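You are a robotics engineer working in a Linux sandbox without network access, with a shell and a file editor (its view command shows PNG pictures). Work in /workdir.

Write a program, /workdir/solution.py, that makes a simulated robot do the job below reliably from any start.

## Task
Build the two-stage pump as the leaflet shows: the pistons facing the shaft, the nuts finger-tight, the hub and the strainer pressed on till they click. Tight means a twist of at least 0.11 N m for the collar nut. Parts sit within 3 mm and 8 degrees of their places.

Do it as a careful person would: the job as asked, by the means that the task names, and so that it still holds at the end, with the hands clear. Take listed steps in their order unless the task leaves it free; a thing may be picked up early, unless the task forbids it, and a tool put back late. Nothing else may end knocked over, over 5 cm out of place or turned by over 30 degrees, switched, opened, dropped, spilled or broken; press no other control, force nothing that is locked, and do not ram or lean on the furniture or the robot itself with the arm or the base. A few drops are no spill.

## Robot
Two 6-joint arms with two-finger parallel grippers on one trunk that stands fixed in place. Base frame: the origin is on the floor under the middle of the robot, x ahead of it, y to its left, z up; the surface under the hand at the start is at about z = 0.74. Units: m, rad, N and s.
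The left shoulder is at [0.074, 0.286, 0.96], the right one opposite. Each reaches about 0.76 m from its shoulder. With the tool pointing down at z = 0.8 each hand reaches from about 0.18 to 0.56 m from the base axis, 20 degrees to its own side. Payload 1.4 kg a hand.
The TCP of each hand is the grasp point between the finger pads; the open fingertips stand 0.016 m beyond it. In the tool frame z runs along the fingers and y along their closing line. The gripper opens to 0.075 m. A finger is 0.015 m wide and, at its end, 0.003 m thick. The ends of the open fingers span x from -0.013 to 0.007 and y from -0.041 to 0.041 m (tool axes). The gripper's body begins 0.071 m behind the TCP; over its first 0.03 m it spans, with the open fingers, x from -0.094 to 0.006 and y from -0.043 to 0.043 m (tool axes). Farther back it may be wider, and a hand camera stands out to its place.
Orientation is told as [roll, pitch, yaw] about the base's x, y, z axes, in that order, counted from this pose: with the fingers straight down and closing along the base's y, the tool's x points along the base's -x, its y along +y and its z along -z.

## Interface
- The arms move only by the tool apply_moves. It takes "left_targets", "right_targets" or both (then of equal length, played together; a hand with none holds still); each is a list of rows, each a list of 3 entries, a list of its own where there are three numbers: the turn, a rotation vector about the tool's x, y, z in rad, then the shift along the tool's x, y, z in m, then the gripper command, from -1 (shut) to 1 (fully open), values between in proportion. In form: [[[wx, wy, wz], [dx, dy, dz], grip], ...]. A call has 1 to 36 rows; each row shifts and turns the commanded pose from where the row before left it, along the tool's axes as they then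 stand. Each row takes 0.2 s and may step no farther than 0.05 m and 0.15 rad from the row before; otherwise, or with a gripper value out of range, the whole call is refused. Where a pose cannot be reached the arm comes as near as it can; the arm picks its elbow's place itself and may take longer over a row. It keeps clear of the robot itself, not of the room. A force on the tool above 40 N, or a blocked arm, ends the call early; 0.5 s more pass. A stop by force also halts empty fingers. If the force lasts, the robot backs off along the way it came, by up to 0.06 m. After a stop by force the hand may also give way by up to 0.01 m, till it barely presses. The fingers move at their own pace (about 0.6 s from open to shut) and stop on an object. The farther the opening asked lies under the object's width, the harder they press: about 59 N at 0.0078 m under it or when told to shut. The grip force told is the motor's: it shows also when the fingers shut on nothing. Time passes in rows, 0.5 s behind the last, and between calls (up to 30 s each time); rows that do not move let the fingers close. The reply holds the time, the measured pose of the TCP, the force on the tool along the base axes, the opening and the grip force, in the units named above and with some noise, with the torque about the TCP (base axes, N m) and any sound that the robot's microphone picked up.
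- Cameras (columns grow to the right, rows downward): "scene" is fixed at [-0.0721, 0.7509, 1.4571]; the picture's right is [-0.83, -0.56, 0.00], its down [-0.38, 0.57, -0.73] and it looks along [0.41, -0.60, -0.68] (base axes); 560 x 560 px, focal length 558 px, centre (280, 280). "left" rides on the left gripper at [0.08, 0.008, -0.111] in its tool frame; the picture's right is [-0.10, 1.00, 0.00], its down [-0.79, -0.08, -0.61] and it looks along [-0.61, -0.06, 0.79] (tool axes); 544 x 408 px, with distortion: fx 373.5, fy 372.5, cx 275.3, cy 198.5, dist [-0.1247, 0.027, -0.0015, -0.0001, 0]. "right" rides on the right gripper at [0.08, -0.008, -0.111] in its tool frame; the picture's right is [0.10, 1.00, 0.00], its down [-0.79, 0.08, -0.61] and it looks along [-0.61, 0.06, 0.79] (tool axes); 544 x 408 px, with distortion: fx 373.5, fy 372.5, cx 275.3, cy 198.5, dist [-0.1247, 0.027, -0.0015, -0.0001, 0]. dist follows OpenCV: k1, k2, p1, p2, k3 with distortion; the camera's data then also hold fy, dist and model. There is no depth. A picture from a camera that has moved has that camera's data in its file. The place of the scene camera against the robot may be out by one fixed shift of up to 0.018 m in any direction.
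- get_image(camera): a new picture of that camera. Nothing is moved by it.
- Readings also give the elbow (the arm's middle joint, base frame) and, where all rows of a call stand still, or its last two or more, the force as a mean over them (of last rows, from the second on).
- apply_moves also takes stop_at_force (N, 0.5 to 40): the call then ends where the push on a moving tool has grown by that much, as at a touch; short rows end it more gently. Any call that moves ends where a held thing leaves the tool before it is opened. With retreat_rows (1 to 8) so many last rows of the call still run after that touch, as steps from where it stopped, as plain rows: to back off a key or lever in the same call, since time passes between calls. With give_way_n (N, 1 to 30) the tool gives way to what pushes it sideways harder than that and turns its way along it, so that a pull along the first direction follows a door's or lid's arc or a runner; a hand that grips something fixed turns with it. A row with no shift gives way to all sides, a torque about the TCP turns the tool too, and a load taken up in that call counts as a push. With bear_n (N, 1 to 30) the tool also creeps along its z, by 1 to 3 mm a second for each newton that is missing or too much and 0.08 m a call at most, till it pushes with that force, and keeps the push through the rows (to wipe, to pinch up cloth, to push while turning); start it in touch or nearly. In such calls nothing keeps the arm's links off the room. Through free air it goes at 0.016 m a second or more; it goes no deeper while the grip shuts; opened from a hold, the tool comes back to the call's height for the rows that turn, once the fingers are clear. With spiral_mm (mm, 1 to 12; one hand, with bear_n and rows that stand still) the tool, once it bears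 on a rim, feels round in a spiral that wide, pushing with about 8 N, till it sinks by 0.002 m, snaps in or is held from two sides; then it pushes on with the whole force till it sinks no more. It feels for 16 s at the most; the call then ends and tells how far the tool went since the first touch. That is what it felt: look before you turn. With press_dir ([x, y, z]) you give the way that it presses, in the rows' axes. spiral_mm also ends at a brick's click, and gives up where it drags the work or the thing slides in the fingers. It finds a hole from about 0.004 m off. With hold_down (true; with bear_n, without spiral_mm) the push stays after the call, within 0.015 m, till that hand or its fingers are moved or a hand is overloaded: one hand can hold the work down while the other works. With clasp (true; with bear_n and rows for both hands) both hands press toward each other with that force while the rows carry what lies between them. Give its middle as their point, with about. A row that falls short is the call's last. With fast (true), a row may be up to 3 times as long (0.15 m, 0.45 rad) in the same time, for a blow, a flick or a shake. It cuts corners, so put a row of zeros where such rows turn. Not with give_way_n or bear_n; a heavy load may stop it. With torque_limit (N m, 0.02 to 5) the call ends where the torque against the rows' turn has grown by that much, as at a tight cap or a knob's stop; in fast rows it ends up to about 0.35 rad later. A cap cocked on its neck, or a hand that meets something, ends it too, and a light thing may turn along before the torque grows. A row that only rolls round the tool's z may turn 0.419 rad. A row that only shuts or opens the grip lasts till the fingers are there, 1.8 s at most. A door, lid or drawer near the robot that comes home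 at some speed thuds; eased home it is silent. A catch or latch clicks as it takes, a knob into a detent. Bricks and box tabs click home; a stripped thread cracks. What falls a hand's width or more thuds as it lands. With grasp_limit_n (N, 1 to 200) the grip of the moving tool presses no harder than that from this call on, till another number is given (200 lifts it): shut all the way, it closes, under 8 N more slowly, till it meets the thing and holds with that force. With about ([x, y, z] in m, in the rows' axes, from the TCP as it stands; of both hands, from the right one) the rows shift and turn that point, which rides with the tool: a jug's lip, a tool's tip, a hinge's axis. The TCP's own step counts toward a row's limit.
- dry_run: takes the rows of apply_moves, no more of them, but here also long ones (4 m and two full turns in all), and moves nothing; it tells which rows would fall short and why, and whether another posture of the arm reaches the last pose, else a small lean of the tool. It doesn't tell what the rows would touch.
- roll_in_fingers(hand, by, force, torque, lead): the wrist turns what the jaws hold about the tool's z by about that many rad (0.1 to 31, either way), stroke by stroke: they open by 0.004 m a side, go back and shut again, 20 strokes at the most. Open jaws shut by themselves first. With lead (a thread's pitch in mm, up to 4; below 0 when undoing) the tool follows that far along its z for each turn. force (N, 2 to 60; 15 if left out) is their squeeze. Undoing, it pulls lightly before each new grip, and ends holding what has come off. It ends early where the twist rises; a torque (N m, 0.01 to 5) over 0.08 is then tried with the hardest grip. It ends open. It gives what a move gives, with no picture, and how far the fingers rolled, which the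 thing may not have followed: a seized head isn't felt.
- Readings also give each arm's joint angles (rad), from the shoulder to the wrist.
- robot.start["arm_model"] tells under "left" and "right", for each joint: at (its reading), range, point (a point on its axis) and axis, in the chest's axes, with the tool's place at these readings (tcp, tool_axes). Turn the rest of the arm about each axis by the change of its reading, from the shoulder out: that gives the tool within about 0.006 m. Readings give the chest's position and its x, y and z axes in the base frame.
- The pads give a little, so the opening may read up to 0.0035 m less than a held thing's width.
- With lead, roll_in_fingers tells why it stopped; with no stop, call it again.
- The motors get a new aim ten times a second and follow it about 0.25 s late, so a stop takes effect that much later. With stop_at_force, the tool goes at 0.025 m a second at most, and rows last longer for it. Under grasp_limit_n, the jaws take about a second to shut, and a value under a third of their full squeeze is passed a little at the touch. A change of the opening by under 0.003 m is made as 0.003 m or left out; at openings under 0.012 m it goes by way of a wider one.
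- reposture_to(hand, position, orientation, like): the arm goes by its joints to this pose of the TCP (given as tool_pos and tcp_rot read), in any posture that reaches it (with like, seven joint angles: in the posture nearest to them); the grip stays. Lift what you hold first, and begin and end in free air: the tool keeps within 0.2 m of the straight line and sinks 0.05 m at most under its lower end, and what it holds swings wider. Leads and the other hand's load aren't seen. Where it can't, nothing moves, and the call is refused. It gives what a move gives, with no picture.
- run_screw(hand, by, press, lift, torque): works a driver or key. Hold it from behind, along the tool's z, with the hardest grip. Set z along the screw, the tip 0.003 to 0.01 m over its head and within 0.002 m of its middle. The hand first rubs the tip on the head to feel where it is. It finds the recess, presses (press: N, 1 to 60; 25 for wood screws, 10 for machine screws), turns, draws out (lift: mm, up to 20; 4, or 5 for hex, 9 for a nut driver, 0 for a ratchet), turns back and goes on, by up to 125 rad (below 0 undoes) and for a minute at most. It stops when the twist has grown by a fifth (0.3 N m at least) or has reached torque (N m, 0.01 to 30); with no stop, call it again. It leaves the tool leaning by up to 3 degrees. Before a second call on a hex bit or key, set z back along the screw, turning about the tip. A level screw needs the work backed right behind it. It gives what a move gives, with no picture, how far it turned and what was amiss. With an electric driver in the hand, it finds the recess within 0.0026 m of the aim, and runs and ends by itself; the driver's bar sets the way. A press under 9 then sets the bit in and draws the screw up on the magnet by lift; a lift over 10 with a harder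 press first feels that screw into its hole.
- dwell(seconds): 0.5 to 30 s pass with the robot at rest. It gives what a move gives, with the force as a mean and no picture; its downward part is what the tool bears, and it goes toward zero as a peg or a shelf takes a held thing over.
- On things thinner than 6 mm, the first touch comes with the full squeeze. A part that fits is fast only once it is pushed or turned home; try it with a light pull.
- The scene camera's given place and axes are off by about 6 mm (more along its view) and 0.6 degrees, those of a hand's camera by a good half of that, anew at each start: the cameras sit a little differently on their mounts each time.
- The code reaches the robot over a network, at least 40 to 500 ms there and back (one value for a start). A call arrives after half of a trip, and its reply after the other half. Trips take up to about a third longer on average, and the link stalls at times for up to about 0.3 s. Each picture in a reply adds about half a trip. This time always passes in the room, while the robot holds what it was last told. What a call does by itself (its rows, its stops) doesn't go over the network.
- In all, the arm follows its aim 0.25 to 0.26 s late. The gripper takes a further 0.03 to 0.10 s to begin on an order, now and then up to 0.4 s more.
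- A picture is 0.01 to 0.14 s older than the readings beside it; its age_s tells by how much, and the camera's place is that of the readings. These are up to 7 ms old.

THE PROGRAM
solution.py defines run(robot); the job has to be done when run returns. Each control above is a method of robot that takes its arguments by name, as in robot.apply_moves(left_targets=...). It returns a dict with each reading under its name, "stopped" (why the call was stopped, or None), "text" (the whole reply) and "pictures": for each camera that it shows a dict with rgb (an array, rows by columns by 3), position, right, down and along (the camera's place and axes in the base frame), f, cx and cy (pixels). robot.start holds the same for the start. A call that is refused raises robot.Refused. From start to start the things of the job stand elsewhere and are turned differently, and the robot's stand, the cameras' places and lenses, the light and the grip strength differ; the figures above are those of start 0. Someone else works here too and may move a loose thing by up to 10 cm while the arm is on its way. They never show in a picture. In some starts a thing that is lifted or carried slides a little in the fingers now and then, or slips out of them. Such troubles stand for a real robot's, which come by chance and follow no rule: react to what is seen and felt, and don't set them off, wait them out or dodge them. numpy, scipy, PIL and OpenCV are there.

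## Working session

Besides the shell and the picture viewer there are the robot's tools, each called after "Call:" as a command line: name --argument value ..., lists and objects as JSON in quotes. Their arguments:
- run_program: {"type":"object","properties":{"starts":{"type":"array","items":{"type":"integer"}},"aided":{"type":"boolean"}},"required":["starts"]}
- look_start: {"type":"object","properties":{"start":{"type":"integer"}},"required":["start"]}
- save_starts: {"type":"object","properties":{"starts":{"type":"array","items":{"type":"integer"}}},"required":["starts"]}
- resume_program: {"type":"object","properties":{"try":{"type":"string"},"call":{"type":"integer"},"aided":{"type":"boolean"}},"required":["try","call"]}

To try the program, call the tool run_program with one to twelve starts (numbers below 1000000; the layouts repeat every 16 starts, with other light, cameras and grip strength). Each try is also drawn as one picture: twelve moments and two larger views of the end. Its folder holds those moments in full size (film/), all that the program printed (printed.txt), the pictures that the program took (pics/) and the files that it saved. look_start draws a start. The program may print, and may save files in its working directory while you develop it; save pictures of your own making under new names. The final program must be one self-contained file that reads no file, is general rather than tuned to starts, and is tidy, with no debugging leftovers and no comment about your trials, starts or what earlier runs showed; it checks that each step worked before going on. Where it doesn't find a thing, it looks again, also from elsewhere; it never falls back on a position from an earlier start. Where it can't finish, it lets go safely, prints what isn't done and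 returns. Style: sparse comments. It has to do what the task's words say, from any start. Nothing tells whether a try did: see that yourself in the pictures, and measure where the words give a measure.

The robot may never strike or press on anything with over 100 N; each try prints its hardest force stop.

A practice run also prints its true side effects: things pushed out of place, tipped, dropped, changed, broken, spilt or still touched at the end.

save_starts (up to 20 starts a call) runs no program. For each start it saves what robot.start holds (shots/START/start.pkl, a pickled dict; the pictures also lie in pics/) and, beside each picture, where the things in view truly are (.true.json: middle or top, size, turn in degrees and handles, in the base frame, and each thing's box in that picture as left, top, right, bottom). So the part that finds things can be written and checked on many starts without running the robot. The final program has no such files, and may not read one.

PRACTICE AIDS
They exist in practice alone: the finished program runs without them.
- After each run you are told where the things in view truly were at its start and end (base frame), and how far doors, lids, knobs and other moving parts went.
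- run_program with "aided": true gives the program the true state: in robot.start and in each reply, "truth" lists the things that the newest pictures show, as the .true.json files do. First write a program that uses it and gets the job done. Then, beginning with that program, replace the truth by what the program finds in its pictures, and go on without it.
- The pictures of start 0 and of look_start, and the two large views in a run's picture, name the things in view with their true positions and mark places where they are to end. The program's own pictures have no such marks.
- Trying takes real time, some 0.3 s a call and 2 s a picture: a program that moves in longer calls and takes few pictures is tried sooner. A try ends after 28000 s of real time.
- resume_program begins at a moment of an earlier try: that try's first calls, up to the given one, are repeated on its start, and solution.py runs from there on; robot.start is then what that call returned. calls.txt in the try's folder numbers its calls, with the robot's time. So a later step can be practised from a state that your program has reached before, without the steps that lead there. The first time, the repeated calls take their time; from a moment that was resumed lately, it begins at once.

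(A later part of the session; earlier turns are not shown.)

Call:
run_program --starts '[33,34,36,38,41,43,48,51,58,45]'

```text
start 33: the program ran to its end; ended at 1789 s after 783 calls; force stops 0; side effects: none; picture: runs/039_start33/film.png
truly, at the start (base frame, m): drive shaft middle [0.481, 0.058, 0.8], turned 165.0 degrees; idler gear middle [0.359, 0.12, 0.771], turned -23.0 degrees; port plate middle [0.251, 0.393, 0.749], turned 65.0 degrees; eccentric bearing middle [0.513, -0.123, 0.747], turned -61.0 degrees; piston element middle [0.211, 0.192, 0.753], turned 47.0 degrees; piston element middle [0.436, -0.154, 0.753], turned 28.0 degrees; piston element middle [0.397, -0.313, 0.753], turned -128.0 degrees; bearing carrier middle [0.48, 0.397, 0.749], turned 33.0 degrees; shaft bearing middle [0.238, -0.216, 0.745], turned -124.0 degrees; bronze spacer middle [0.341, -0.243, 0.745], turned -125.0 degrees; drive spider middle [0.532, -0.228, 0.745], turned -144.0 degrees; collar nut middle [0.466, -0.296, 0.748], turned -27.0 degrees; collar nut middle [0.258, 0.124, 0.748], turned -143.0 degrees; collar nut middle [0.387, -0.091, 0.748], turned 0.0 degrees; coupling hub middle [0.546, 0.01, 0.752], turned 136.0 degrees; suction strainer middle [0.559, 0.173, 0.766], turned -85.0 degrees
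truly, at the end (base frame, m): port plate middle [0.4, 0.05, 0.793], turned -90.0 degrees; piston element middle [0.364, 0.03, 0.805], turned -150.0 degrees; piston element middle [0.4, 0.092, 0.805], turned 91.0 degrees; bearing carrier middle [0.39, 0.045, 0.828], turned 30.0 degrees; shaft bearing middle [0.4, 0.05, 0.832], turned -155.0 degrees; drive spider middle [0.401, 0.05, 0.868], turned -65.0 degrees; collar nut middle [0.441, 0.026, 0.834], turned -107.0 degrees; collar nut middle [0.359, 0.026, 0.834], turned 162.0 degrees; collar nut middle [0.4, 0.097, 0.834], turned 41.0 degrees; coupling hub middle [0.4, 0.05, 0.861], turned 175.0 degrees; suction strainer middle [0.312, 0.05, 0.799], turned -116.0 degrees; gear board middle [0.39, 0.24, 0.75], turned -90.0 degrees
Trying again: the coupling hub has slipped out.
The pump is built.

start 34: the program ran to its end; ended at 1890 s after 978 calls; force stops 0; side effects: none; picture: runs/039_start34/film.png
truly, at the start (base frame, m): drive shaft middle [0.605, 0.165, 0.79], turned 75.0 degrees; idler gear middle [0.276, -0.01, 0.761], turned 53.0 degrees; port plate middle [0.354, 0.367, 0.749], turned -74.0 degrees; eccentric bearing middle [0.384, -0.078, 0.747], turned 81.0 degrees; piston element middle [0.28, 0.193, 0.753], turned -62.0 degrees; piston element middle [0.418, -0.39, 0.753], turned -43.0 degrees; piston element middle [0.353, -0.173, 0.753], turned -76.0 degrees; bearing carrier middle [0.567, 0.422, 0.749], turned 84.0 degrees; shaft bearing middle [0.579, -0.057, 0.745], turned -5.0 degrees; bronze spacer middle [0.492, -0.139, 0.745], turned 177.0 degrees; drive spider middle [0.505, -0.227, 0.745], turned -55.0 degrees; collar nut middle [0.468, -0.343,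 0.748], turned 170.0 degrees; collar nut middle [0.251, -0.275, 0.748], turned -115.0 degrees; collar nut middle [0.346, -0.021, 0.748], turned 88.0 degrees; coupling hub middle [0.353, -0.269, 0.752], turned -20.0 degrees; suction strainer middle [0.245, 0.302, 0.766], turned -105.0 degrees
truly, at the end (base frame, m): port plate middle [0.45, 0.05, 0.793], turned -91.0 degrees; piston element middle [0.486, 0.029, 0.805], turned -30.0 degrees; piston element middle [0.45, 0.092, 0.805], turned 90.0 degrees; piston element middle [0.413, 0.029, 0.805], turned -150.0 degrees; bearing carrier middle [0.441, 0.044, 0.828], turned 30.0 degrees; shaft bearing middle [0.45, 0.05, 0.832], turned 1.0 degrees; drive spider middle [0.45, 0.05, 0.868], turned 9.0 degrees; collar nut middle [0.409, 0.026, 0.834], turned 85.0 degrees; collar nut middle [0.45, 0.097, 0.834], turned -126.0 degrees; collar nut middle [0.491, 0.026, 0.834], turned -70.0 degrees; coupling hub middle [0.45, 0.05, 0.861], turned 10.0 degrees; suction strainer middle [0.362, 0.05, 0.799], turned 56.0 degrees; gear board middle [0.44, 0.24, 0.75], turned -90.0 degrees
Trying again: the piston element has slipped out.
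Trying again: the nut doesn't take the thread.
Trying again: the suction strainer has slipped out.
Trying again: the suction strainer has slipped out.
Trying again: the suction strainer isn't where it was.
The pump is built.

start 36: the program ran to its end; ended at 1224 s after 765 calls; force stops 0; side effects: none; picture: runs/039_start36/film.png
truly, at the start (base frame, m): drive shaft middle [0.263, 0.17, 0.79], turned -129.0 degrees; idler gear middle [0.542, 0.162, 0.761], turned -150.0 degrees; port plate middle [0.313, 0.368, 0.749], turned -11.0 degrees; eccentric bearing middle [0.6, 0.171, 0.747], turned 160.0 degrees; piston element middle [0.276, 0.097, 0.753], turned -139.0 degrees; piston element middle [0.469, -0.377, 0.753], turned -71.0 degrees; piston element middle [0.307, -0.133, 0.753], turned 56.0 degrees; bearing carrier middle [0.642, 0.323, 0.749], turned -14.0 degrees; shaft bearing middle [0.301, -0.006, 0.745], turned 162.0 degrees; bronze spacer middle [0.407, -0.068, 0.745], turned -94.0 degrees; drive spider middle [0.611, -0.329, 0.745], turned 125.0 degrees; collar nut middle [0.236, -0.232, 0.748], turned -69.0 degrees; collar nut middle [0.366, -0.264, 0.748], turned 158.0 degrees; collar nut middle [0.315, -0.195, 0.748], turned 119.0 degrees; coupling hub middle [0.493, -0.143, 0.752], turned -124.0 degrees; suction strainer middle [0.528, 0.004, 0.776], turned 23.0 degrees
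truly, at the end (base frame, m): idler gear middle [0.45, 0.019, 0.781], turned 144.0 degrees; port plate middle [0.45, 0.05, 0.793], turned -90.0 degrees; piston element middle [0.487, 0.029, 0.805], turned -31.0 degrees; piston element middle [0.45, 0.092, 0.805], turned 89.0 degrees; piston element middle [0.414, 0.028, 0.805], turned -150.0 degrees; bearing carrier middle [0.451, 0.061, 0.828], turned -90.0 degrees; shaft bearing middle [0.45, 0.05, 0.832], turned 152.0 degrees; bronze spacer middle [0.45, 0.05, 0.842], turned -127.0 degrees; drive spider middle [0.45, 0.05, 0.868], turned -158.0 degrees; collar nut middle [0.45, 0.097, 0.834], turned -98.0 degrees; collar nut middle [0.409, 0.026, 0.834], turned 71.0 degrees; collar nut middle [0.491, 0.026, 0.834], turned 10.0 degrees; coupling hub middle [0.45, 0.05, 0.861], turned -98.0 degrees; suction strainer middle [0.362, 0.05, 0.799], turned 172.0 degrees; gear board middle [0.44, 0.24, 0.75], turned -90.0 degrees
Trying again: the right arm can't reach there.
The pump is built.

start 38: the program ran to its end; ended at 1218 s after 624 calls; force stops 0; side effects: none; picture: runs/039_start38/film.png
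truly, at the start (base frame, m): drive shaft middle [0.445, -0.104, 0.79], turned -171.0 degrees; idler gear middle [0.351, 0.124, 0.761], turned 144.0 degrees; port plate middle [0.407, 0.436, 0.749], turned -66.0 degrees; eccentric bearing middle [0.381, -0.136, 0.747], turned -120.0 degrees; piston element middle [0.522, -0.378, 0.753], turned 106.0 degrees; piston element middle [0.392, -0.341, 0.753], turned -8.0 degrees; piston element middle [0.336, 0.057, 0.753], turned 95.0 degrees; bearing carrier middle [0.63, 0.375, 0.749], turned 121.0 degrees; shaft bearing middle [0.331, -0.347, 0.745], turned 127.0 degrees; bronze spacer middle [0.399, -0.211, 0.745], turned 86.0 degrees; drive spider middle [0.618, -0.056, 0.745], turned -152.0 degrees; collar nut middle [0.335, -0.025, 0.748], turned 128.0 degrees; collar nut middle [0.537, -0.206, 0.748], turned 30.0 degrees; collar nut middle [0.554, -0.098, 0.748], turned 122.0 degrees; coupling hub middle [0.291, -0.203, 0.752], turned -48.0 degrees; suction strainer middle [0.453, 0.171, 0.758], turned 53.0 degrees
truly, at the end (base frame, m): drive shaft middle [0.5, 0.05, 0.811], turned -145.0 degrees; idler gear middle [0.5, 0.02, 0.781], turned 126.0 degrees; port plate middle [0.5, 0.05, 0.793], turned -90.0 degrees; piston element middle [0.5, 0.092, 0.805], turned 89.0 degrees; piston element middle [0.536, 0.03, 0.805], turned -32.0 degrees; piston element middle [0.463, 0.029, 0.805], turned -150.0 degrees; bearing carrier middle [0.49, 0.045, 0.828], turned 30.0 degrees; shaft bearing middle [0.331, -0.347, 0.745], turned 127.0 degrees; bronze spacer middle [0.399, -0.211, 0.745], turned 86.0 degrees; drive spider middle [0.618, -0.056, 0.745], turned -152.0 degrees; collar nut middle [0.541, 0.026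, 0.834], turned 20.0 degrees; collar nut middle [0.5, 0.097, 0.841], turned 46.0 degrees; collar nut middle [0.459, 0.026, 0.834], turned 40.0 degrees; coupling hub middle [0.291, -0.203, 0.752], turned -48.0 degrees; suction strainer middle [0.453, 0.171, 0.758], turned 53.0 degrees; gear board middle [0.49, 0.24, 0.75], turned -90.0 degrees
Trying again: the right arm can't reach there.
Trying again: the right arm can't reach there.
Trying again: the right arm can't reach there.
Trying again: the right arm can't reach there.
Trying again: the right arm can't reach there.
Trying again: the right arm can't reach there.
Trying again: the right arm can't reach there.
Trying again: the right arm can't reach there.
Stopped: the right arm can't reach there. Not done: collar nut, shaft bearing, bronze spacer, coupling hub, suction strainer, drive spider.

start 41: the program ran to its end; ended at 1503 s after 769 calls; force stops 0; side effects: none; picture: runs/039_start41/film.png
truly, at the start (base frame, m): drive shaft middle [0.286, 0.182, 0.79], turned -11.0 degrees; idler gear middle [0.602, 0.296, 0.761], turned -147.0 degrees; port plate middle [0.402, 0.43, 0.749], turned -90.0 degrees; eccentric bearing middle [0.599, 0.102, 0.747], turned -110.0 degrees; piston element middle [0.3, -0.098, 0.753], turned -163.0 degrees; piston element middle [0.343, 0.01, 0.753], turned 89.0 degrees; piston element middle [0.44, -0.245, 0.753], turned -5.0 degrees; bearing carrier middle [0.596, 0.44, 0.749], turned -106.0 degrees; shaft bearing middle [0.414, -0.097, 0.745], turned 59.0 degrees; bronze spacer middle [0.618, -0.206, 0.745], turned 3.0 degrees; drive spider middle [0.582, 0.183, 0.745], turned 168.0 degrees; collar nut middle [0.36, -0.105, 0.748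], turned -159.0 degrees; collar nut middle [0.232, 0.105, 0.748], turned 12.0 degrees; collar nut middle [0.549, 0.01, 0.748], turned -17.0 degrees; coupling hub middle [0.37, -0.249, 0.752], turned 72.0 degrees; suction strainer middle [0.325, 0.158, 0.758], turned 120.0 degrees
truly, at the end (base frame, m): port plate middle [0.45, 0.1, 0.793], turned -89.0 degrees; piston element middle [0.487, 0.079, 0.805], turned -31.0 degrees; piston element middle [0.414, 0.079, 0.805], turned -150.0 degrees; bearing carrier middle [0.45, 0.112, 0.828], turned -90.0 degrees; shaft bearing middle [0.451, 0.1, 0.832], turned 60.0 degrees; drive spider middle [0.45, 0.1, 0.868], turned 107.0 degrees; collar nut middle [0.491, 0.076, 0.834], turned 116.0 degrees; collar nut middle [0.409, 0.076, 0.834], turned -19.0 degrees; collar nut middle [0.45, 0.147, 0.834], turned -77.0 degrees; coupling hub middle [0.45, 0.1, 0.861], turned 107.0 degrees; suction strainer middle [0.362, 0.1, 0.799], turned 34.0 degrees; gear board middle [0.44, 0.29, 0.75], turned -90.0 degrees
The pump is built.

start 43: the program ran to its end; ended at 1947 s after 812 calls; force stops 0; side effects: none; picture: runs/039_start43/film.png
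truly, at the start (base frame, m): drive shaft middle [0.446, -0.183, 0.753], turned 176.0 degrees; idler gear middle [0.295, -0.152, 0.761], turned -137.0 degrees; port plate middle [0.27, 0.396, 0.749], turned 84.0 degrees; eccentric bearing middle [0.524, -0.015, 0.747], turned -92.0 degrees; piston element middle [0.297, 0.05, 0.753], turned -142.0 degrees; piston element middle [0.299, -0.432, 0.753], turned 24.0 degrees; piston element middle [0.481, -0.372, 0.753], turned 36.0 degrees; bearing carrier middle [0.424, 0.43, 0.749], turned -124.0 degrees; shaft bearing middle [0.53, -0.186, 0.745], turned -10.0 degrees; bronze spacer middle [0.271, -0.015, 0.745], turned -78.0 degrees; collar nut middle [0.259, -0.221, 0.748], turned -166.0 degrees; collar nut middle [0.455, -0.28, 0.748], turned 173.0 degrees; collar nut middle [0.61, -0.231, 0.748], turned 69.0 degrees; coupling hub middle [0.394, -0.292, 0.752], turned 76.0 degrees; suction strainer middle [0.214, 0.078, 0.766], turned 4.0 degrees; gear board middle [0.39, 0.19, 0.75], turned -90.0 degrees
truly, at the end (base frame, m): drive shaft middle [0.4, 0.0, 0.811], turned 23.0 degrees; port plate middle [0.4, 0.0, 0.793], turned -90.0 degrees; eccentric bearing middle [0.401, 0.0, 0.809], turned -91.0 degrees; piston element middle [0.363, -0.021, 0.805], turned -150.0 degrees; piston element middle [0.4, 0.041, 0.805], turned 91.0 degrees; piston element middle [0.436, -0.022, 0.805], turned -29.0 degrees; bearing carrier middle [0.41, -0.007, 0.828], turned 150.0 degrees; shaft bearing middle [0.4, -0.001, 0.832], turned 21.0 degrees; bronze spacer middle [0.4, -0.001, 0.842], turned 147.0 degrees; collar nut middle [0.359, -0.024, 0.834], turned -111.0 degrees; collar nut middle [0.441, -0.024, 0.834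], turned 51.0 degrees; collar nut middle [0.4, 0.047, 0.834], turned -52.0 degrees; coupling hub middle [0.4, 0.0, 0.861], turned 113.0 degrees; leaflet middle [0.739, 0.07, 0.873], turned -82.0 degrees; gear board middle [0.39, 0.19, 0.75], turned -90.0 degrees
Trying again: the suction strainer isn't in its place.
Trying again: the right arm can't reach there.
Trying again: the right arm can't reach there.
Trying again: the right arm can't reach there.
Trying again: the right arm can't reach there.
Trying again: the right arm can't reach there.
Trying again: the right arm can't reach there.
Trying again: the right arm can't reach there.
Stopped: the right arm can't reach there. Not done: suction strainer, drive spider.

start 48: the program ran to its end; ended at 1800 s after 902 calls; force stops 0; side effects: none; picture: runs/039_start48/film.png
truly, at the start (base frame, m): drive shaft middle [0.294, 0.129, 0.79], turned 65.0 degrees; idler gear middle [0.321, 0.374, 0.761], turned 130.0 degrees; port plate middle [0.28, 0.492, 0.749], turned -88.0 degrees; eccentric bearing middle [0.313, -0.054, 0.747], turned 33.0 degrees; piston element middle [0.382, 0.215, 0.753], turned 21.0 degrees; piston element middle [0.342, -0.166, 0.753], turned -36.0 degrees; piston element middle [0.601, -0.124, 0.753], turned 172.0 degrees; bearing carrier middle [0.457, 0.439, 0.749], turned 111.0 degrees; shaft bearing middle [0.471, -0.149, 0.745], turned -145.0 degrees; bronze spacer middle [0.408, -0.377, 0.745], turned 14.0 degrees; drive spider middle [0.625, 0.061, 0.745], turned 163.0 degrees; collar nut middle [0.482, -0.05, 0.748], turned 54.0 degrees; collar nut middle [0.408, -0.242, 0.748], turned 174.0 degrees; collar nut middle [0.653, -0.078, 0.748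], turned 11.0 degrees; coupling hub middle [0.276, 0.036, 0.752], turned 98.0 degrees; suction strainer middle [0.254, 0.24, 0.766], turned -84.0 degrees
truly, at the end (base frame, m): port plate middle [0.451, 0.1, 0.793], turned -90.0 degrees; piston element middle [0.414, 0.079, 0.805], turned -150.0 degrees; bearing carrier middle [0.44, 0.094, 0.828], turned 30.0 degrees; shaft bearing middle [0.451, 0.1, 0.832], turned -121.0 degrees; bronze spacer middle [0.451, 0.1, 0.842], turned 64.0 degrees; drive spider middle [0.451, 0.1, 0.868], turned -118.0 degrees; collar nut middle [0.491, 0.076, 0.834], turned -66.0 degrees; collar nut middle [0.409, 0.076, 0.834], turned -136.0 degrees; collar nut middle [0.45, 0.147, 0.834], turned -44.0 degrees; coupling hub middle [0.45, 0.1, 0.861], turned 122.0 degrees; suction strainer middle [0.362, 0.1, 0.799], turned -50.0 degrees; gear board middle [0.44, 0.29, 0.75], turned -90.0 degrees
Trying again: the fingers miss the collar nut.
Trying again: the fingers miss the collar nut.
The pump is built.

start 51: the program ran to its end; ended at 1402 s after 823 calls; force stops 0; side effects: none; picture: runs/039_start51/film.png
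truly, at the start (base frame, m): drive shaft middle [0.639, 0.323, 0.79], turned 78.0 degrees; idler gear middle [0.186, -0.061, 0.761], turned -23.0 degrees; port plate middle [0.373, 0.344, 0.749], turned -51.0 degrees; eccentric bearing middle [0.382, -0.162, 0.747], turned 130.0 degrees; piston element middle [0.37, -0.463, 0.753], turned -179.0 degrees; piston element middle [0.305, -0.138, 0.753], turned 104.0 degrees; bearing carrier middle [0.22, 0.134, 0.749], turned 0.0 degrees; shaft bearing middle [0.374, 0.117, 0.745], turned -73.0 degrees; bronze spacer middle [0.46, -0.268, 0.745], turned -102.0 degrees; drive spider middle [0.465, -0.364, 0.745], turned 89.0 degrees; collar nut middle [0.288, -0.217, 0.748], turned -60.0 degrees; collar nut middle [0.572, -0.147, 0.748], turned 90.0 degrees; collar nut middle [0.231, -0.129, 0.748], turned -88.0 degrees; coupling hub middle [0.522, -0.062, 0.752], turned 102.0 degrees; suction strainer middle [0.636, 0.2, 0.766], turned 101.0 degrees; gear board middle [0.39, 0.19, 0.75], turned -90.0 degrees
truly, at the end (base frame, m): port plate middle [0.4, 0.0, 0.793], turned -90.0 degrees; eccentric bearing middle [0.401, 0.001, 0.809], turned 142.0 degrees; piston element middle [0.363, -0.022, 0.805], turned -150.0 degrees; piston element middle [0.4, 0.042, 0.805], turned 91.0 degrees; bearing carrier middle [0.399, 0.012, 0.828], turned -90.0 degrees; shaft bearing middle [0.4, 0.0, 0.832], turned -21.0 degrees; bronze spacer middle [0.4, 0.0, 0.842], turned -41.0 degrees; drive spider middle [0.4, -0.001, 0.868], turned 177.0 degrees; collar nut middle [0.4, 0.047, 0.834], turned 21.0 degrees; collar nut middle [0.359, -0.024, 0.834], turned -141.0 degrees; coupling hub middle [0.4, 0.0, 0.861], turned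 118.0 degrees; suction strainer middle [0.312, 0.0, 0.799], turned 56.0 degrees
Trying again: the fingers meet something by the piston element.
The pump is built.

start 58: the program ran to its end; ended at 1728 s after 886 calls; force stops 0; side effects: none; picture: runs/039_start58/film.png
truly, at the start (base frame, m): drive shaft middle [0.631, 0.097, 0.79], turned -40.0 degrees; idler gear middle [0.477, 0.145, 0.771], turned -172.0 degrees; port plate middle [0.364, 0.5, 0.749], turned -141.0 degrees; eccentric bearing middle [0.481, -0.111, 0.747], turned 178.0 degrees; piston element middle [0.431, -0.191, 0.753], turned 67.0 degrees; piston element middle [0.324, -0.004, 0.753], turned -73.0 degrees; piston element middle [0.315, -0.263, 0.753], turned 85.0 degrees; bearing carrier middle [0.342, 0.123, 0.749], turned -177.0 degrees; shaft bearing middle [0.308, -0.165, 0.745], turned -176.0 degrees; bronze spacer middle [0.538, -0.344, 0.745], turned 44.0 degrees; drive spider middle [0.571, -0.243, 0.745], turned 46.0 degrees; collar nut middle [0.645, -0.157, 0.748], turned 23.0 degrees; collar nut middle [0.637, -0.003, 0.748], turned -157.0 degrees; collar nut middle [0.525, -0.185, 0.748], turned 151.0 degrees; coupling hub middle [0.607, -0.076, 0.752], turned -52.0 degrees; suction strainer middle [0.501, 0.442, 0.766], turned -132.0 degrees
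truly, at the end (base frame, m): port plate middle [0.5, 0.05, 0.793], turned -89.0 degrees; piston element middle [0.501, 0.092, 0.805], turned 90.0 degrees; piston element middle [0.537, 0.029, 0.805], turned -30.0 degrees; piston element middle [0.464, 0.029, 0.805], turned -150.0 degrees; bearing carrier middle [0.511, 0.044, 0.828], turned 150.0 degrees; shaft bearing middle [0.5, 0.05, 0.832], turned -148.0 degrees; drive spider middle [0.5, 0.05, 0.868], turned 73.0 degrees; collar nut middle [0.541, 0.026, 0.834], turned -32.0 degrees; collar nut middle [0.5, 0.097, 0.834], turned 146.0 degrees; collar nut middle [0.459, 0.026, 0.834], turned 76.0 degrees; coupling hub middle [0.5, 0.05, 0.861], turned -48.0 degrees; suction strainer middle [0.412, 0.05, 0.799], turned 161.0 degrees; gear board middle [0.49, 0.24, 0.75], turned -90.0 degrees
Trying again: the fingers meet something by the coupling hub.
The pump is built.

start 45: the program ran to its end; ended at 1347 s after 829 calls; force stops 0; side effects: none; picture: runs/039_start45/film.png
truly, at the start (base frame, m): drive shaft middle [0.267, 0.073, 0.79], turned 112.0 degrees; idler gear middle [0.528, 0.068, 0.771], turned 133.0 degrees; port plate middle [0.306, 0.505, 0.749], turned -30.0 degrees; eccentric bearing middle [0.4, -0.282, 0.747], turned 95.0 degrees; piston element middle [0.346, -0.103, 0.753], turned 3.0 degrees; piston element middle [0.243, -0.084, 0.753], turned -86.0 degrees; piston element middle [0.306, -0.342, 0.753], turned 159.0 degrees; bearing carrier middle [0.566, 0.382, 0.749], turned -139.0 degrees; shaft bearing middle [0.427, -0.174, 0.745], turned 92.0 degrees; bronze spacer middle [0.665, -0.138, 0.745], turned 12.0 degrees; drive spider middle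 [0.354, -0.218, 0.745], turned -168.0 degrees; collar nut middle [0.326, -0.024, 0.748], turned -146.0 degrees; collar nut middle [0.29, -0.069, 0.748], turned -178.0 degrees; collar nut middle [0.479, -0.219, 0.748], turned -15.0 degrees; coupling hub middle [0.51, -0.142, 0.752], turned 56.0 degrees; suction strainer middle [0.452, -0.059, 0.766], turned -60.0 degrees
truly, at the end (base frame, m): drive shaft middle [0.45, 0.05, 0.811], turned 108.0 degrees; port plate middle [0.45, 0.05, 0.793], turned -90.0 degrees; piston element middle [0.45, 0.092, 0.805], turned 90.0 degrees; piston element middle [0.414, 0.03, 0.805], turned -150.0 degrees; bearing carrier middle [0.46, 0.045, 0.828], turned 150.0 degrees; shaft bearing middle [0.45, 0.05, 0.832], turned 123.0 degrees; bronze spacer middle [0.45, 0.051, 0.842], turned 61.0 degrees; collar nut middle [0.491, 0.026, 0.834], turned 140.0 degrees; collar nut middle [0.45, 0.097, 0.834], turned 29.0 degrees; collar nut middle [0.409, 0.026, 0.834], turned -107.0 degrees; coupling hub middle [0.45, 0.05, 0.861], turned 78.0 degrees; suction strainer middle [0.362, 0.05, 0.799], turned 19.0 degrees; gear board middle [0.44, 0.24, 0.75], turned -90.0 degrees
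Trying again: the nut isn't tight on the carrier.
The pump is built.
```

```bash
cd /workdir; grep -v "  pump\|held" runs/039_start38/log.txt | tail -42 | cut -c1-150; tail -24 runs/039_start38/mycalls.txt | cut -c1-330
```

```text
 530   align [0.2 2.3 2.7 -6.5 1.0 7.3]
 536   align [-0.5 0.7 1.5 -1.8 -0.7 -2.3]
 541   press 5.52 [1.7 1.4 -4.7 1.8 3.6 4.7] [1.5 0.3 8.1] 
 544   tug 0.969 [1.8 0.1 -1.4] 11.9
 545   tug 1.57 [-1.8 -1.6 -8.0] 11.9
 549 spanner left 1.07 120 pitch 19.6
 552   fitted collar nut 0.503 124 [0.3 -0.4 3.4 0.0 0.0 -0.6] [-40.8 -23.9 93.4 0.0 -0.0 -782.5]
 557   first 6.6 0.75
 561   fitted collar nut 0.546 130 [0.2 -0.1 -2.6 0.0 0.0 -217.8] [-40.7 -24.1 90.7 0.0 0.0 -1000.3]
 561   spun 3.95 [-0.749 0.658 -1.002] 1.1e+03
 564   fitted collar nut 0.553 131 [0.1 -0.0 -2.0 0.0 -0.0 -16.7] [-40.7 -24.2 88.7 0.0 -0.0 -1016.9]
 564   spun 1.91 [-1.7 0.8 -1.7] 1.11e+03
 565   pull 0 119 11.9 [0.110 0.100 0.040] [-3.5 1.2 0.5] None 
 567   pull -0.813 119 11.9 [0.100 0.130 0.020] [-0.500 -0.700 0.500] None 
 569   pull -1.08 119 11.9 [0.000 -0.030 0.020] [-2.2 0.6 0.4] None 
 571   pull -0.839 119 11.9 [0.000 -0.050 0.020] [-3.2 1.2 0.0] None 
 573   pull -0.844 75.7 11.9 [0.040 -0.090 -0.020] [0.100 0.000 0.900] stopped in row 12 (left hand): the torque grew by the amount asked; the command
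 574   pull 75.7 79.7 11.9 [0.070 -0.010 -0.140] [1.9 -1.0 2.5] stopped in row 4 (left hand): the torque grew by the amount asked; the commanded pose 
 576   fitted collar nut 0.587 103 [0.0 0.1 -1.5 -0.0 -0.0 648.0] [-40.6 -24.2 86.9 0.0 -0.0 -368.9]
 577   tight True 0.117
 577 STATE 10 real 1563 s sim 1.15e+03
 577 collar nut right 3.76 True tool [31.2 0.0] [0.552 -0.206 0.748] 13
 580   seen drive spider [-0.7 -2.3 0.0 0.0 0.0 0.0]
 580   part 0.624 0.53 133 [0.2 -1.9 0.4 0.0 -0.0 -7.0]
 582   part 0.621 0.537 123 [0.0 -0.2 -0.0 -0.0 -0.0 3.5]
 589   closed 12.2 13 0 [-2.0 -0.3 -0.2 0.2 -1.7 4.2] [2.3 -0.4 0.4]
 593   align [-0.4 1.7 3.0 0.7 -4.8 13.4]
 601   align [-1.4 1.0 0.1 -2.7 3.9 0.6]
 606   align [1.1 2.8 2.6 1.1 -2.2 4.8]
 611   align [2.0 0.3 1.7 2.0 -2.5 1.2]
 616   press 5.74 [-0.6 -1.7 -5.0 -10.5 16.1 0.7] [1.4 0.6 7.0] 
 619   tug 1.11 [-2.8 -2.7 -4.8] 12.2
 620   tug 1.68 [-1.6 -2.7 -7.4] 12.2
 624 spanner left 1.23 120 pitch 19.6
 624 TROUBLE the right arm can't reach there 
 624 TROUBLE the right arm can't reach there 
 624 TROUBLE the right arm can't reach there 
 624 TROUBLE the right arm can't reach there 
 624 TROUBLE the right arm can't reach there 
 624 TROUBLE the right arm can't reach there 
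 624 TROUBLE the right arm can't reach there 
 624 TROUBLE the right arm can't reach there 
613 apply_moves right rows 1 {} cpu 0.01 wall 1.21 sim 1.3 | [0.4949, 0.0875, 0.8565] [-2.3, -1.5, -1.2] [-0.02, -0.03, -0.04] op 0.0122 |  
      lead [-1.7 1.2 3.3 2.3 -5.7 2.8]
614 apply_moves right rows 1 {} cpu 0.01 wall 1.12 sim 1.1 | [0.4957, 0.0877, 0.8573] [-1.6, -0.8, -0.6] [0.0, 0.01, -0.01] op 0.0122 |  
      lead [-2.4 0.8 2.5 -1.2 -5.4 2.8]
615 apply_moves right rows 1 {} cpu 0.01 wall 0.97 sim 1.2 | [0.4939, 0.0869, 0.8552] [4.4, 2.7, 0.1] [-0.04, 0.03, 0.0] op 0.0122 |  
      lead [-0.9 1.1 4.1 0.6 -7.9 2.2]
616 apply_moves right rows 7 {'bear_n': 6, 'press_dir': [0.53631, 0.00586, 0.844]} cpu 0.01 wall 2.76 sim 2.3 | [0.4958, 0.089, 0.849] [1.4, 0.6, 7.0] [-0.04, 0.03, -0.01] op 0.0122 |  
      lead [-4.0 -1.3 -2.2 -9.4 10.7 3.8]
617 apply_moves right rows 6 {'torque_limit': 0.22} cpu 0.05 wall 2.89 sim 2.3 | [0.4965, 0.0923, 0.8496] [-2.1, -4.4, 3.2] [-0.01, 0.04, 0.04] op 0.0122 |  
      lead [-3.9 2.1 -2.2 2.9 12.5 -5.8]
618 apply_moves right rows 1 {} cpu 0.01 wall 1.47 sim 1.1 | [0.4976, 0.0913, 0.8501] [0.0, 1.8, 4.1] [0.01, 0.08, -0.04] op 0.0122 |  
      lead [-1.1 1.0 -0.2 1.0 0.1 1.6]
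619 apply_moves right rows 1 {} cpu 0.01 wall 1.48 sim 1.1 | [0.4983, 0.0911, 0.8512] [-2.8, -2.7, -4.8] [0.13, -0.15, -0.03] op 0.0122 |  
      lead [-1.9 1.1 4.2 1.3 -1.8 1.6]
620 apply_moves right rows 1 {} cpu 0.01 wall 1.45 sim 1.2 | [0.4975, 0.092, 0.8518] [-1.6, -2.7, -7.4] [0.02, -0.04, 0.01] op 0.0122 |  
      lead [-1.3 -0.0 6.5 1.4 -1.7 -0.3]
621 apply_moves right rows 1 {} cpu 0.01 wall 1.74 sim 1.1 | [0.4979, 0.0913, 0.8512] [2.1, 2.5, 1.3] [0.01, 0.06, -0.01] op 0.0122 |  
      lead [-1.9 0.6 3.3 0.6 -1.9 1.2]
622 apply_moves right rows 1 {} cpu 0.00 wall 1.51 sim 1.1 | [0.4987, 0.0905, 0.8505] [-0.8, 0.4, 2.6] [0.1, -0.1, -0.03] op 0.0122 |  
      lead [-0.8 0.8 0.8 3.0 -2.5 2.5]
623 apply_moves right rows 1 {} cpu 0.00 wall 1.33 sim 1.4 | [0.4997, 0.0917, 0.8494] [-1.7, -1.4, -0.2] [0.0, 0.0, 0.03] op 0.0201 |  
      lead [-1.9 -0.5 1.9 1.0 -0.7 1.5]
624 apply_moves right rows 2 {} cpu 0.02 wall 1.03 sim 1.3 | [0.5004, 0.0914, 0.8704] [0.4, 0.7, -0.2] [0.02, -0.05, 0.01] op 0.0201 |  
      lead [-2.6 -0.5 1.4 -0.5 2.1 3.0]
```

```bash
cd /workdir && grep -v "  pump" runs/039_start43/log.txt | awk '/STATE 14/{f=1} f' | cut -c1-160 | head -70; grep -v lead runs/039_start43/mycalls.txt | tail -8 | cut -c1-330; cat src/30_chain.py
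```

```text
 609 STATE 14 real 1762 s sim 1.24e+03
 609 suction strainer right 0.727 True tool [0.000 0.000] [0.215 0.079 0.766] 35
 611   seen suction strainer [-1.302 0.297 0.000 0.000 0.000 0.000]
 613   part 0.45 0.395 114 [-1.410 1.010 -0.118 0.000 0.000 0.000]
 621   closed 34.3 35 0 [-0.3 -0.7 0.8 0.3 -2.5 1.8] [1.1 2.5 2.1]
 623   held 0.339 24 [0.947 0.096 0.965 -0.027 -0.406 0.000] slid 0.344 wide 0.354 [0.6 0.1 1.4 -0.1 -17.1 0.0]
 625   held 0.532 214 [0.1 0.3 -0.2 0.1 -4.6 -0.0] slid 0.548 wide 0.57 [1.3 0.5 -1.4 -1.9 37.6 -0.0]
 625   align [1.8 -2.7 4.3 -10.7 4.0 1.2]
 628   held 0.538 213 [0.2 0.1 -0.2 0.5 -3.4 -0.0] slid 0.54 wide 0.557 [0.2 -0.2 -0.1 -9.0 55.6 0.0]
 628   align [-0.1 -0.1 1.5 -4.2 0.4 -3.5]
 632   held 0.545 213 [0.1 0.0 -0.1 0.9 -2.5 -0.0] slid 0.545 wide 0.568 [1.2 0.2 -1.2 -1.1 43.6 -0.0]
 632   align [-0.6 -0.3 -0.1 -2.8 0.4 3.1]
 637   press 9.19 [0.3 0.5 -8.3 7.4 2.6 -3.6] [0.8 1.6 8.7] 
 638   press 9.02 [0.2 0.6 -8.4 7.4 2.6 -3.6] [0.0 1.7 6.0] 
 639   spiral 8.85 [-1.5 1.8 11.0] the right tool went since the first touch: [0.0002, 0.0002, 0.0]
 640   press 8.58 [-0.5 1.7 -8.0 21.2 4.9 -1.3] [-1.9 -1.7 6.2] 
 643   held 0.569 213 [0.1 -0.1 -0.1 0.2 -2.2 -0.0] slid 0.57 wide 0.607 [1.2 0.1 -1.2 -1.8 42.6 0.0]
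 643   align [-1.6 0.6 2.0 23.5 3.9 -2.5]
 648   held 0.549 213 [0.018 -0.008 -0.014 0.361 -0.512 -0.000] slid 0.549 wide 0.579 [1.0 0.1 -1.0 -1.7 45.7 0.0]
 648   align [0.0 -1.8 0.9 -2.8 -1.5 -0.8]
 653   held 0.553 213 [0.000 0.033 -0.011 0.876 0.055 -0.000] slid 0.555 wide 0.585 [1.0 0.2 -1.0 -1.4 46.3 0.0]
 653   align [-0.7 -1.7 -1.7 -6.6 1.8 1.4]
 658   press 8.81 [-0.2 0.5 -8.1 2.4 2.1 -0.4] [0.3 2.8 6.8] 
 659   press 8.8 [-0.2 0.5 -8.1 2.4 2.1 -0.4] [0.3 3.3 6.6] 
 660   spiral 8.21 [1.1 -0.2 6.3] the right tool went since the first touch: [-0.0004, 0.0003, -0.0001]
 661   home 6.82 [-0.8 1.6 26.5] 
 662   home 5.73 [0.5 4.4 29.1] 
 663   home 5.77 [0.4 3.6 30.5] 
 672   pushed -33.9 [0.200 -0.600 0.200] 
 676   fitted suction strainer 0.0367 260 [0.2 0.1 -0.0 -2.9 4.5 -0.0] [-88.2 -0.1 32.6 -7.1 -4.5 3141.6]
 678   fitted suction strainer 0.0973 273 [0.3 -0.1 -0.0 2.0 10.2 -0.0] [-88.3 0.1 32.6 -16.1 3.1 3141.6]
 680   fitted suction strainer 0.0872 270 [0.3 0.2 -0.0 -7.7 6.9 -0.0] [-88.3 -0.2 32.6 -10.9 -12.2 3141.6]
 682   fitted suction strainer 0.0588 290 [0.5 0.1 -0.2 -1.9 16.9 -0.0] [-88.5 -0.1 32.4 -26.6 -3.0 3141.5]
 682 SEARCH suction strainer [0.313 0.002 0.799]
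 682 views 4 0 0
 693 views 6 0.0117 0.0278
 708 views 20 0.069 0.122
 750 views 20 0.0686 0.126
 788 TROUBLE the suction strainer isn't in its place 
 788 suction strainer right 8.31 False tool [41.2 -1.6] [0.708 -0.077 0.760] 35
 790   seen  [0.000 0.000 0.000 0.000 0.000 0.000]
 790 SEARCH suction strainer [0.708 -0.077 0.760]
 790 views 6 0.0793 0.0571
 803 views 7 0.0307 0.0357
 806 suction strainer right 2.4 False tool [2.7 47.1] [0.674 0.047 0.763] 35
 808   seen suction strainer suction strainer [-3.4 12.4 -10.3 88.3 -340.7 -30.2]
 808 suction strainer right 9.31 False tool [45.1 1.5] [0.673 0.060 0.758] 35
 810   seen  [0.000 0.000 0.000 0.000 0.000 0.000]
 810 SEARCH suction strainer [0.673 0.060 0.758]
 810 views 4 0.0863 0.0476
 810 views 8 0.0718 0.0556
 810 views 21 0.0638 0.105
 810 views 23 0.0471 0.1
 810 suction strainer right 4.07 False tool [0.8 -38.5] [0.700 -0.049 0.762] 35
 810 TROUBLE the right arm can't reach there 
 811 suction strainer right 4.48 False tool [-8.7 41.8] [0.700 -0.049 0.762] 35
 811 TROUBLE the right arm can't reach there 
 812 suction strainer right 5.27 False tool [0.8 -38.5] [0.700 -0.049 0.762] 35
 812 TROUBLE the right arm can't reach there 
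 812 suction strainer right 5.3 False tool [23.0 -44.6] [0.700 -0.049 0.762] 35
 812 TROUBLE the right arm can't reach there 
 812 suction strainer right 5.33 False tool [13.9 41.2] [0.700 -0.049 0.762] 35
 812 TROUBLE the right arm can't reach there 
 812 suction strainer right 5.68 False tool [-8.7 41.8] [0.700 -0.049 0.762] 35
 812 TROUBLE the right arm can't reach there 
 812 suction strainer right 6.47 False tool [0.8 -38.5] [0.700 -0.049 0.762] 35
 812 TROUBLE the right arm can't reach there 
805 apply_moves right rows 20 {} cpu 0.01 wall 1.72 sim 4.8 | [0.5142, -0.1582, 0.9095] [-1.7, -1.5, 1.0] [-0.01, -0.01, 0.0] op 0.0751 |  
806 get_image  rows 0 {'camera': 'right'} cpu 0.00 wall 0.73 sim 0.0 | None None None op None |  
807 apply_moves right rows 22 {} cpu 8.38 wall 4.59 sim 13.9 | [0.6633, 0.0315, 0.8416] [0.1, -0.3, 1.2] [-0.04, 0.01, 0.04] op 0.0751 |  
808 get_image  rows 0 {'camera': 'right'} cpu 0.00 wall 0.68 sim 0.0 | None None None op None |  
809 apply_moves right rows 22 {} cpu 9.24 wall 4.72 sim 14.7 | [0.6535, 0.0404, 0.8094] [-4.0, -1.7, 0.8] [-0.02, 0.0, -0.01] op 0.0751 |  
810 get_image  rows 0 {'camera': 'right'} cpu 0.00 wall 0.70 sim 0.0 | None None None op None |  
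811 apply_moves right rows 2 {} cpu 33.86 wall 9.40 sim 31.5 | [0.6542, 0.0402, 0.839] [5.3, 3.2, -0.1] [-0.04, -0.01, 0.03] op 0.0751 |  
812 apply_moves right rows 1 {} cpu 4.11 wall 1.66 sim 5.1 | [0.6541, 0.04, 0.8431] [0.4, 0.9, -1.8] [-0.03, 0.0, 0.0] op 0.0751 |  
# ---------------------------------------------------------------- kinematics

DOWN = np.diag([-1.0, 1.0, -1.0])
JOINTS = [0, 1, 3, 4, 5, 6]
HAND_CORNERS = np.array([(x, y * side, z) for x, y, z in ((88, 0, -124), (0, 42, 0), (0, 53, -53), (-83, 54, -67))
                         for side in (1, -1)]) * MM


def read_pose(reply, side):
    return frame(reply[side + "_tool_pos"], Rotation.from_euler("xyz", reply[side + "_tcp_rot"]).as_matrix() @ DOWN)


def gaps(goals, poses):
    """Shifts and turns, in the outer axes, that take each pose to its goal."""
    turns = goals[:, :3, :3] @ poses[:, :3, :3].transpose(0, 2, 1)
    return np.c_[goals[:, :3, 3] - poses[:, :3, 3], Rotation.from_matrix(turns).as_rotvec()]


def trunk_gaps(readings):
    """How far the hand's corners stay beside and above the trunk's plate, and off the shoulders."""
    x, y, z = np.moveaxis(HAND_CORNERS @ readings[:, :3, :3].transpose(0, 2, 1) + readings[:, None, :3, 3], -1, 0)
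    return np.maximum(x - 0.172, np.abs(y) - 0.451), z - 0.877, np.hypot(x - 0.06, np.abs(y) - 0.3) - 0.068


class Chain:
    """An arm's joints, and how the true tool lies off its readings (joint offsets, sag, base and tool)."""
    PRIOR = np.r_[[0.05] * 6, [0.04] * 4, [0.015, 0.015, 0.008], [0.02] * 3, [0.003] * 3, [0.015] * 3]

    def __init__(self, start, side):
        model = start["arm_model"][side]
        chest = frame(start["chest position"], Rotation.from_matrix(np.array(start["chest axes"]).T).as_matrix())
        self.at, self.range = np.array(model["at"])[JOINTS], np.array(model["range"])[JOINTS]
        self.points = carry(chest, np.array(model["point"])[JOINTS])
        self.axes = unit(np.array(model["axis"])[JOINTS]) @ chest[:3, :3].T
        self.home = chest @ frame(model["tcp"], Rotation.from_matrix(np.array(model["tool_axes"]).T).as_matrix())
        self.screws = np.zeros((6, 4, 4))
        for screw, axis, point in zip(self.screws, self.axes, self.points):
            screw[:3, :3], screw[:3, 3] = np.cross(axis, -np.eye(3)), np.cross(point, axis)
        self.shoulder = np.r_[self.points[0, :2], self.points[1, 2]]
        self.range[2, 0] = 0.45
        self.sightings = []
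        self.adopt(np.zeros(len(self.PRIOR)))

    def adopt(self, errors):
        self.errors = errors
        self.base = frame(self.shoulder) @ twist(errors[10:16]) @ frame(-self.shoulder)
        self.tool = twist(errors[16:])

    def nominal(self, joints):
        """Tool poses, Jacobians and the joints' places for rows of joint angles."""
        pose, axes, points = np.broadcast_to(np.eye(4), (len(joints), 4, 4)), [], []
        for k, screw in enumerate(self.screws):
            axes.append(pose[:, :3, :3] @ self.axes[k])
            points.append(pose[:, :3, :3] @ self.points[k] + pose[:, :3, 3])
            angle = (joints[:, k] - self.at[k])[:, None, None]
            pose = pose @ (np.eye(4) + np.sin(angle) * screw + (1 - np.cos(angle)) * (screw @ screw))
        pose, axes, points = pose @ self.home, np.stack(axes, 1), np.stack(points, 1)
        jacobian = np.concatenate([np.cross(axes, pose[:, None, :3, 3] - points), axes], 2).transpose(0, 2, 1)
        return pose, jacobian, points

    def _bend(self, jacobian):
        return self.errors[:6] + np.pad(self.errors[6:10] * jacobian[:, 2, 1:5], ((0, 0), (1, 1)))

    def warp(self, joints):
        """The frames that turn tool readings at these joint angles into true poses."""
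        pose, jacobian, _ = self.nominal(joints)
        return self.base @ self.nominal(joints + self._bend(jacobian))[0] @ np.linalg.inv(pose)

    def true(self, reading, joints):
        return self.warp(joints[None])[0] @ reading @ self.tool

    def reading(self, pose, joints):
        return inv(self.warp(joints[None])[0]) @ pose @ inv(self.tool)

    def solve(self, poses, near=None):
        """Joint angles for true tool poses, and how far (rad) each stays from the limits; below 0 if out of reach."""
        goals = inv(self.base) @ np.array(poses).reshape(-1, 4, 4) @ inv(self.tool)
        if near is None:
            away = goals[:, :2, 3] - 0.08 * goals[:, :2, 2] + 0.043 * -goals[:, :2, 0] - self.shoulder[:2]
            heading = np.arctan2(away[:, 1], away[:, 0])
            spin = wrap(np.arctan2(-goals[:, 0, 1], goals[:, 1, 1]) - heading)
            joints = np.tile([0, 0.7, 1.3, 0.9, 1.57, 0], (len(goals), 1))
            joints[:, 0], joints[:, 5] = heading * self.axes[0, 2], spin * np.sign(self.axes[5, 2])
        else:
            joints = np.broadcast_to(near, (len(goals), 6)) + self.errors[:6]
        for _ in range(14):
            pose, jacobian, _ = self.nominal(joints)
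            gap, across = gaps(goals, pose), jacobian.transpose(0, 2, 1)
            if np.abs(gap).max(initial=0) < 1e-5:
                break
            step = np.linalg.solve(across @ jacobian + 2e-5 * np.eye(6), across @ gap[..., None])[..., 0]
            joints = joints + step / np.maximum(1, np.abs(step).max(1, keepdims=True) / 0.45)
        joints = joints - self._bend(jacobian)
        room = np.minimum(joints - self.range[:, 0], self.range[:, 1] - joints).min(1) - 0.1
        beside, above, off = trunk_gaps(self.nominal(joints)[0])
        room = np.minimum(room, 8 * np.minimum(np.maximum(beside, above), off).min(1) + 0.04)
        return joints, np.where(np.abs(gap).max(1) < 3e-4, room, -1.0)

    def learn(self, joints, reading, pose, info):
        """Adds a true tool pose seen in a picture and fits the errors anew."""
        cover = np.linalg.inv(info + np.diag([50.0] * 3 + [10.0] * 3) ** 2) + np.diag([4e-4] * 3 + [2e-3] * 3) ** 2
        self.sightings.append((joints, reading, pose, np.linalg.cholesky(np.linalg.inv(cover)).T))
        self._refit()

    def rebase(self, move):
        self.sightings = [(joints, reading, move @ pose, scale) for joints, reading, pose, scale in self.sightings]
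        self.errors[10:16] = untwist(frame(-self.shoulder) @ move @ self.base @ frame(self.shoulder))
        self._refit()

    def _refit(self):
        joints, readings, poses, scales = (np.array(column) for column in zip(*self.sightings))

        def misses(errors):
            self.adopt(errors)
            return np.einsum("ijk,ik->ij", scales, gaps(poses, self.warp(joints) @ readings @ self.tool))

        errors = self.errors
        for _ in range(3):
            miss = misses(errors)
            weight = np.repeat(1 / (1 + (miss ** 2).sum(1) / 25), 6)
            slope = np.array([(miss - misses(errors + 1e-5 * axis)).ravel() * 1e5 for axis in np.eye(len(errors))])
            normal = (slope * weight) @ slope.T + np.diag(self.PRIOR ** -2)
            errors = errors + np.linalg.solve(normal, (slope * weight) @ miss.ravel() - errors / self.PRIOR ** 2)
        self.adopt(errors)
```

```bash
cd /workdir && cat dev/vv.py | cut -c1-200; grep -E "^(63[6-9]|640|65[7-9]|66[0-9]|67[0-2]) " runs/039_start43/mycalls.txt | cut -c1-260; python dev/vv.py 039_start43 613:part 623:held 632:held 653:held 667:pump 676:fitted -n 3
```

```text
import sys; sys.path.insert(0,'/workdir/dev')
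from dl import *
# usage: vv.py RUN[_start] name-substrings... [-r radius] [-n cols] [-s scale] [-c] (clean too)
a=sys.argv[1:]; opt={'-r':0,'-n':3,'-s':0}
clean='-c' in a; a=[x for x in a if x!='-c']
for k in opt:
    if k in a: i=a.index(k); opt[k]=float(a[i+1]); del a[i:i+2]
d=sorted(glob.glob('/workdir/runs/%s*'%(a[0] if '_' in a[0] else '%03d_'%int(a[0]))))[0]
fs=[f for p in a[1:] for f in sorted(glob.glob(d+'/v/*')) if (('%04d_'%int(p.split(':')[0]) in f.split('/')[-1][:5] and p.partition(':')[2] in f) if p[0].isdigit() else p in f.split('/')[-1])]
ims=[]
for f in fs:
    v=pickle.load(open(f,'rb')); px=np.vstack(v['px']+[np.zeros((0,2))])
    if opt['-r']:
        r=opt['-r']; s=opt['-s'] or 210/r; c=(px.min(0)+px.max(0))/2 if len(px) else np.array([272,150]); im=crop(v['rgb'],c,r,s); q=(c+r-px)*s
    else:
        s=opt['-s'] or 1; im=cv2.resize(v['rgb'][:300],None,fx=s,fy=s,interpolation=cv2.INTER_CUBIC)[::-1,::-1].copy(); q=np.array(im.shape[1::-1])-1-((px+.5)*s-.5)
    if clean: ims.append(im.copy())
    for u in np.round(q).astype(int):
        if 0<=u[0]<im.shape[1] and 0<=u[1]<im.shape[0]: im[u[1]:u[1]+1+(s>2.5),u[0]:u[0]+1+(s>2.5)]=(255,255,0)
    cv2.putText(im,f.split('/')[-1][:-4],(3,12),0,.4,(255,80,255),1); ims.append(im)
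mont(ims,int(opt['-n']),'/workdir/tmp/v.png'); print(len(ims))
636 apply_moves right rows 1 {} cpu 0.01 wall 1.03 sim 0.9 | [0.3147, -0.0047, 0.8378] [-1.0, -2.1, -0.8] [0.01, 0.02, -0.03] op 0.0343 |  
637 apply_moves right rows 9 {'bear_n': 6, 'press_dir': [-0.01919, 0.00083, 0.99982]} cpu 0.01 wall 3.07 sim 2.6 | [0.3139, -0.0053, 0.8295] [0.8, 1.6, 8.7] [0.07, 0.01, 0.02] op 0.0343 |  
638 apply_moves right rows 7 {'bear_n': 6, 'press_dir': [-0.01923, 0.00085, 0.99981]} cpu 0.01 wall 2.29 sim 2.2 | [0.314, -0.0054, 0.8296] [0.0, 1.7, 6.0] [0.03, -0.02, -0.01] op 0.0343 |  
639 apply_moves right rows 4 {'bear_n': 8, 'press_dir': [-0.01921, 0.00091, 0.99982], 'spiral_mm': 2} cpu 0.01 wall 21.57 sim 16.9 | [0.3146, -0.006, 0.829] [-1.5, 1.8, 11.0] [0.02, -0.05, 0.03] op 0.0343 |  ['the right tool went since the first touch: [0.0002
640 apply_moves right rows 6 {'bear_n': 6, 'press_dir': [-0.01911, 0.00115, 0.99982]} cpu 0.01 wall 2.30 sim 2.0 | [0.3146, -0.0059, 0.8292] [-1.9, -1.7, 6.2] [0.0, -0.05, 0.02] op 0.0343 |  
657 apply_moves right rows 1 {} cpu 0.01 wall 1.04 sim 0.9 | [0.3145, -0.0056, 0.8328] [0.7, -0.1, -0.3] [0.01, 0.03, -0.02] op 0.0343 |  
658 apply_moves right rows 7 {'bear_n': 6, 'press_dir': [-0.01978, 0.00238, 0.9998]} cpu 0.01 wall 2.93 sim 2.2 | [0.3146, -0.0061, 0.8296] [0.3, 2.8, 6.8] [0.04, -0.03, -0.01] op 0.0343 |  
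659 apply_moves right rows 6 {'bear_n': 6, 'press_dir': [-0.01971, 0.00231, 0.9998]} cpu 0.01 wall 2.27 sim 2.0 | [0.3146, -0.0061, 0.8296] [0.3, 3.3, 6.6] [0.03, -0.04, 0.01] op 0.0343 |  
660 apply_moves right rows 4 {'bear_n': 11, 'press_dir': [-0.01959, 0.00228, 0.99981], 'spiral_mm': 3} cpu 0.01 wall 23.62 sim 16.9 | [0.3119, -0.0041, 0.8291] [1.1, -0.2, 6.3] [-0.02, 0.02, 0.05] op 0.0343 |  ['the right tool went since the first touch: [-0.0
661 apply_moves right rows 7 {'bear_n': 28, 'press_dir': [-0.01891, 0.00229, 0.99982]} cpu 0.01 wall 2.78 sim 2.2 | [0.3115, -0.007, 0.8257] [-0.8, 1.6, 26.5] [-0.03, 0.03, -0.01] op 0.0343 |  
662 apply_moves right rows 7 {'bear_n': 30, 'press_dir': [-0.01845, 0.00258, 0.99983]} cpu 0.01 wall 3.66 sim 2.1 | [0.3109, -0.0075, 0.8244] [0.5, 4.4, 29.1] [-0.06, 0.06, -0.01] op 0.0343 |  
663 apply_moves right rows 7 {'bear_n': 30, 'press_dir': [-0.01791, 0.003, 0.99984]} cpu 0.01 wall 2.70 sim 2.2 | [0.3109, -0.0075, 0.8243] [0.4, 3.6, 30.5] [-0.05, 0.07, -0.03] op 0.0343 |  
664 apply_moves right rows 1 {} cpu 0.00 wall 1.24 sim 0.9 | [0.3114, -0.0046, 0.829] [-1.2, -1.2, 6.4] [-0.02, 0.01, 0.01] op 0.0343 |  
665 apply_moves right rows 1 {} cpu 0.00 wall 1.33 sim 1.2 | [0.3088, -0.0042, 0.8261] [-0.2, -1.4, 0.6] [-0.02, -0.02, 0.04] op 0.0425 |  
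666 apply_moves right rows 2 {} cpu 0.02 wall 1.13 sim 1.1 | [0.3082, -0.0045, 0.8549] [-0.3, 0.2, -1.2] [0.03, -0.07, 0.01] op 0.0425 |  
667 apply_moves right rows 6 {} cpu 0.16 wall 2.52 sim 2.2 | [0.3104, -0.0005, 0.8516] [0.5, 0.2, 1.6] [-0.04, 0.03, 0.0] op 0.0122 |  
668 get_image  rows 0 {'camera': 'right'} cpu 0.00 wall 1.65 sim 0.0 | None None None op None |  
669 apply_moves right rows 1 {} cpu 0.23 wall 1.19 sim 1.5 | [0.314, -0.0036, 0.8528] [0.1, 0.6, 0.4] [-0.02, 0.0, -0.03] op 0.0122 |  
670 apply_moves right rows 1 {} cpu 0.01 wall 1.12 sim 1.0 | [0.3131, -0.0051, 0.8524] [-0.3, -0.1, 0.7] [-0.05, -0.03, -0.01] op 0.0122 |  
671 apply_moves right rows 1 {} cpu 0.01 wall 0.92 sim 0.9 | [0.3141, -0.004, 0.8541] [-1.3, -1.2, -1.0] [0.03, -0.02, 0.0] op 0.0122 |  
672 apply_moves right rows 8 {'bear_n': 30, 'press_dir': [-0.00156, -0.00016, 1.0]} cpu 0.01 wall 2.23 sim 2.4 | [0.3121, -0.0044, 0.8086] [0.2, -0.6, 0.2] [0.03, 0.02, 0.01] op 0.0122 |  
5
```

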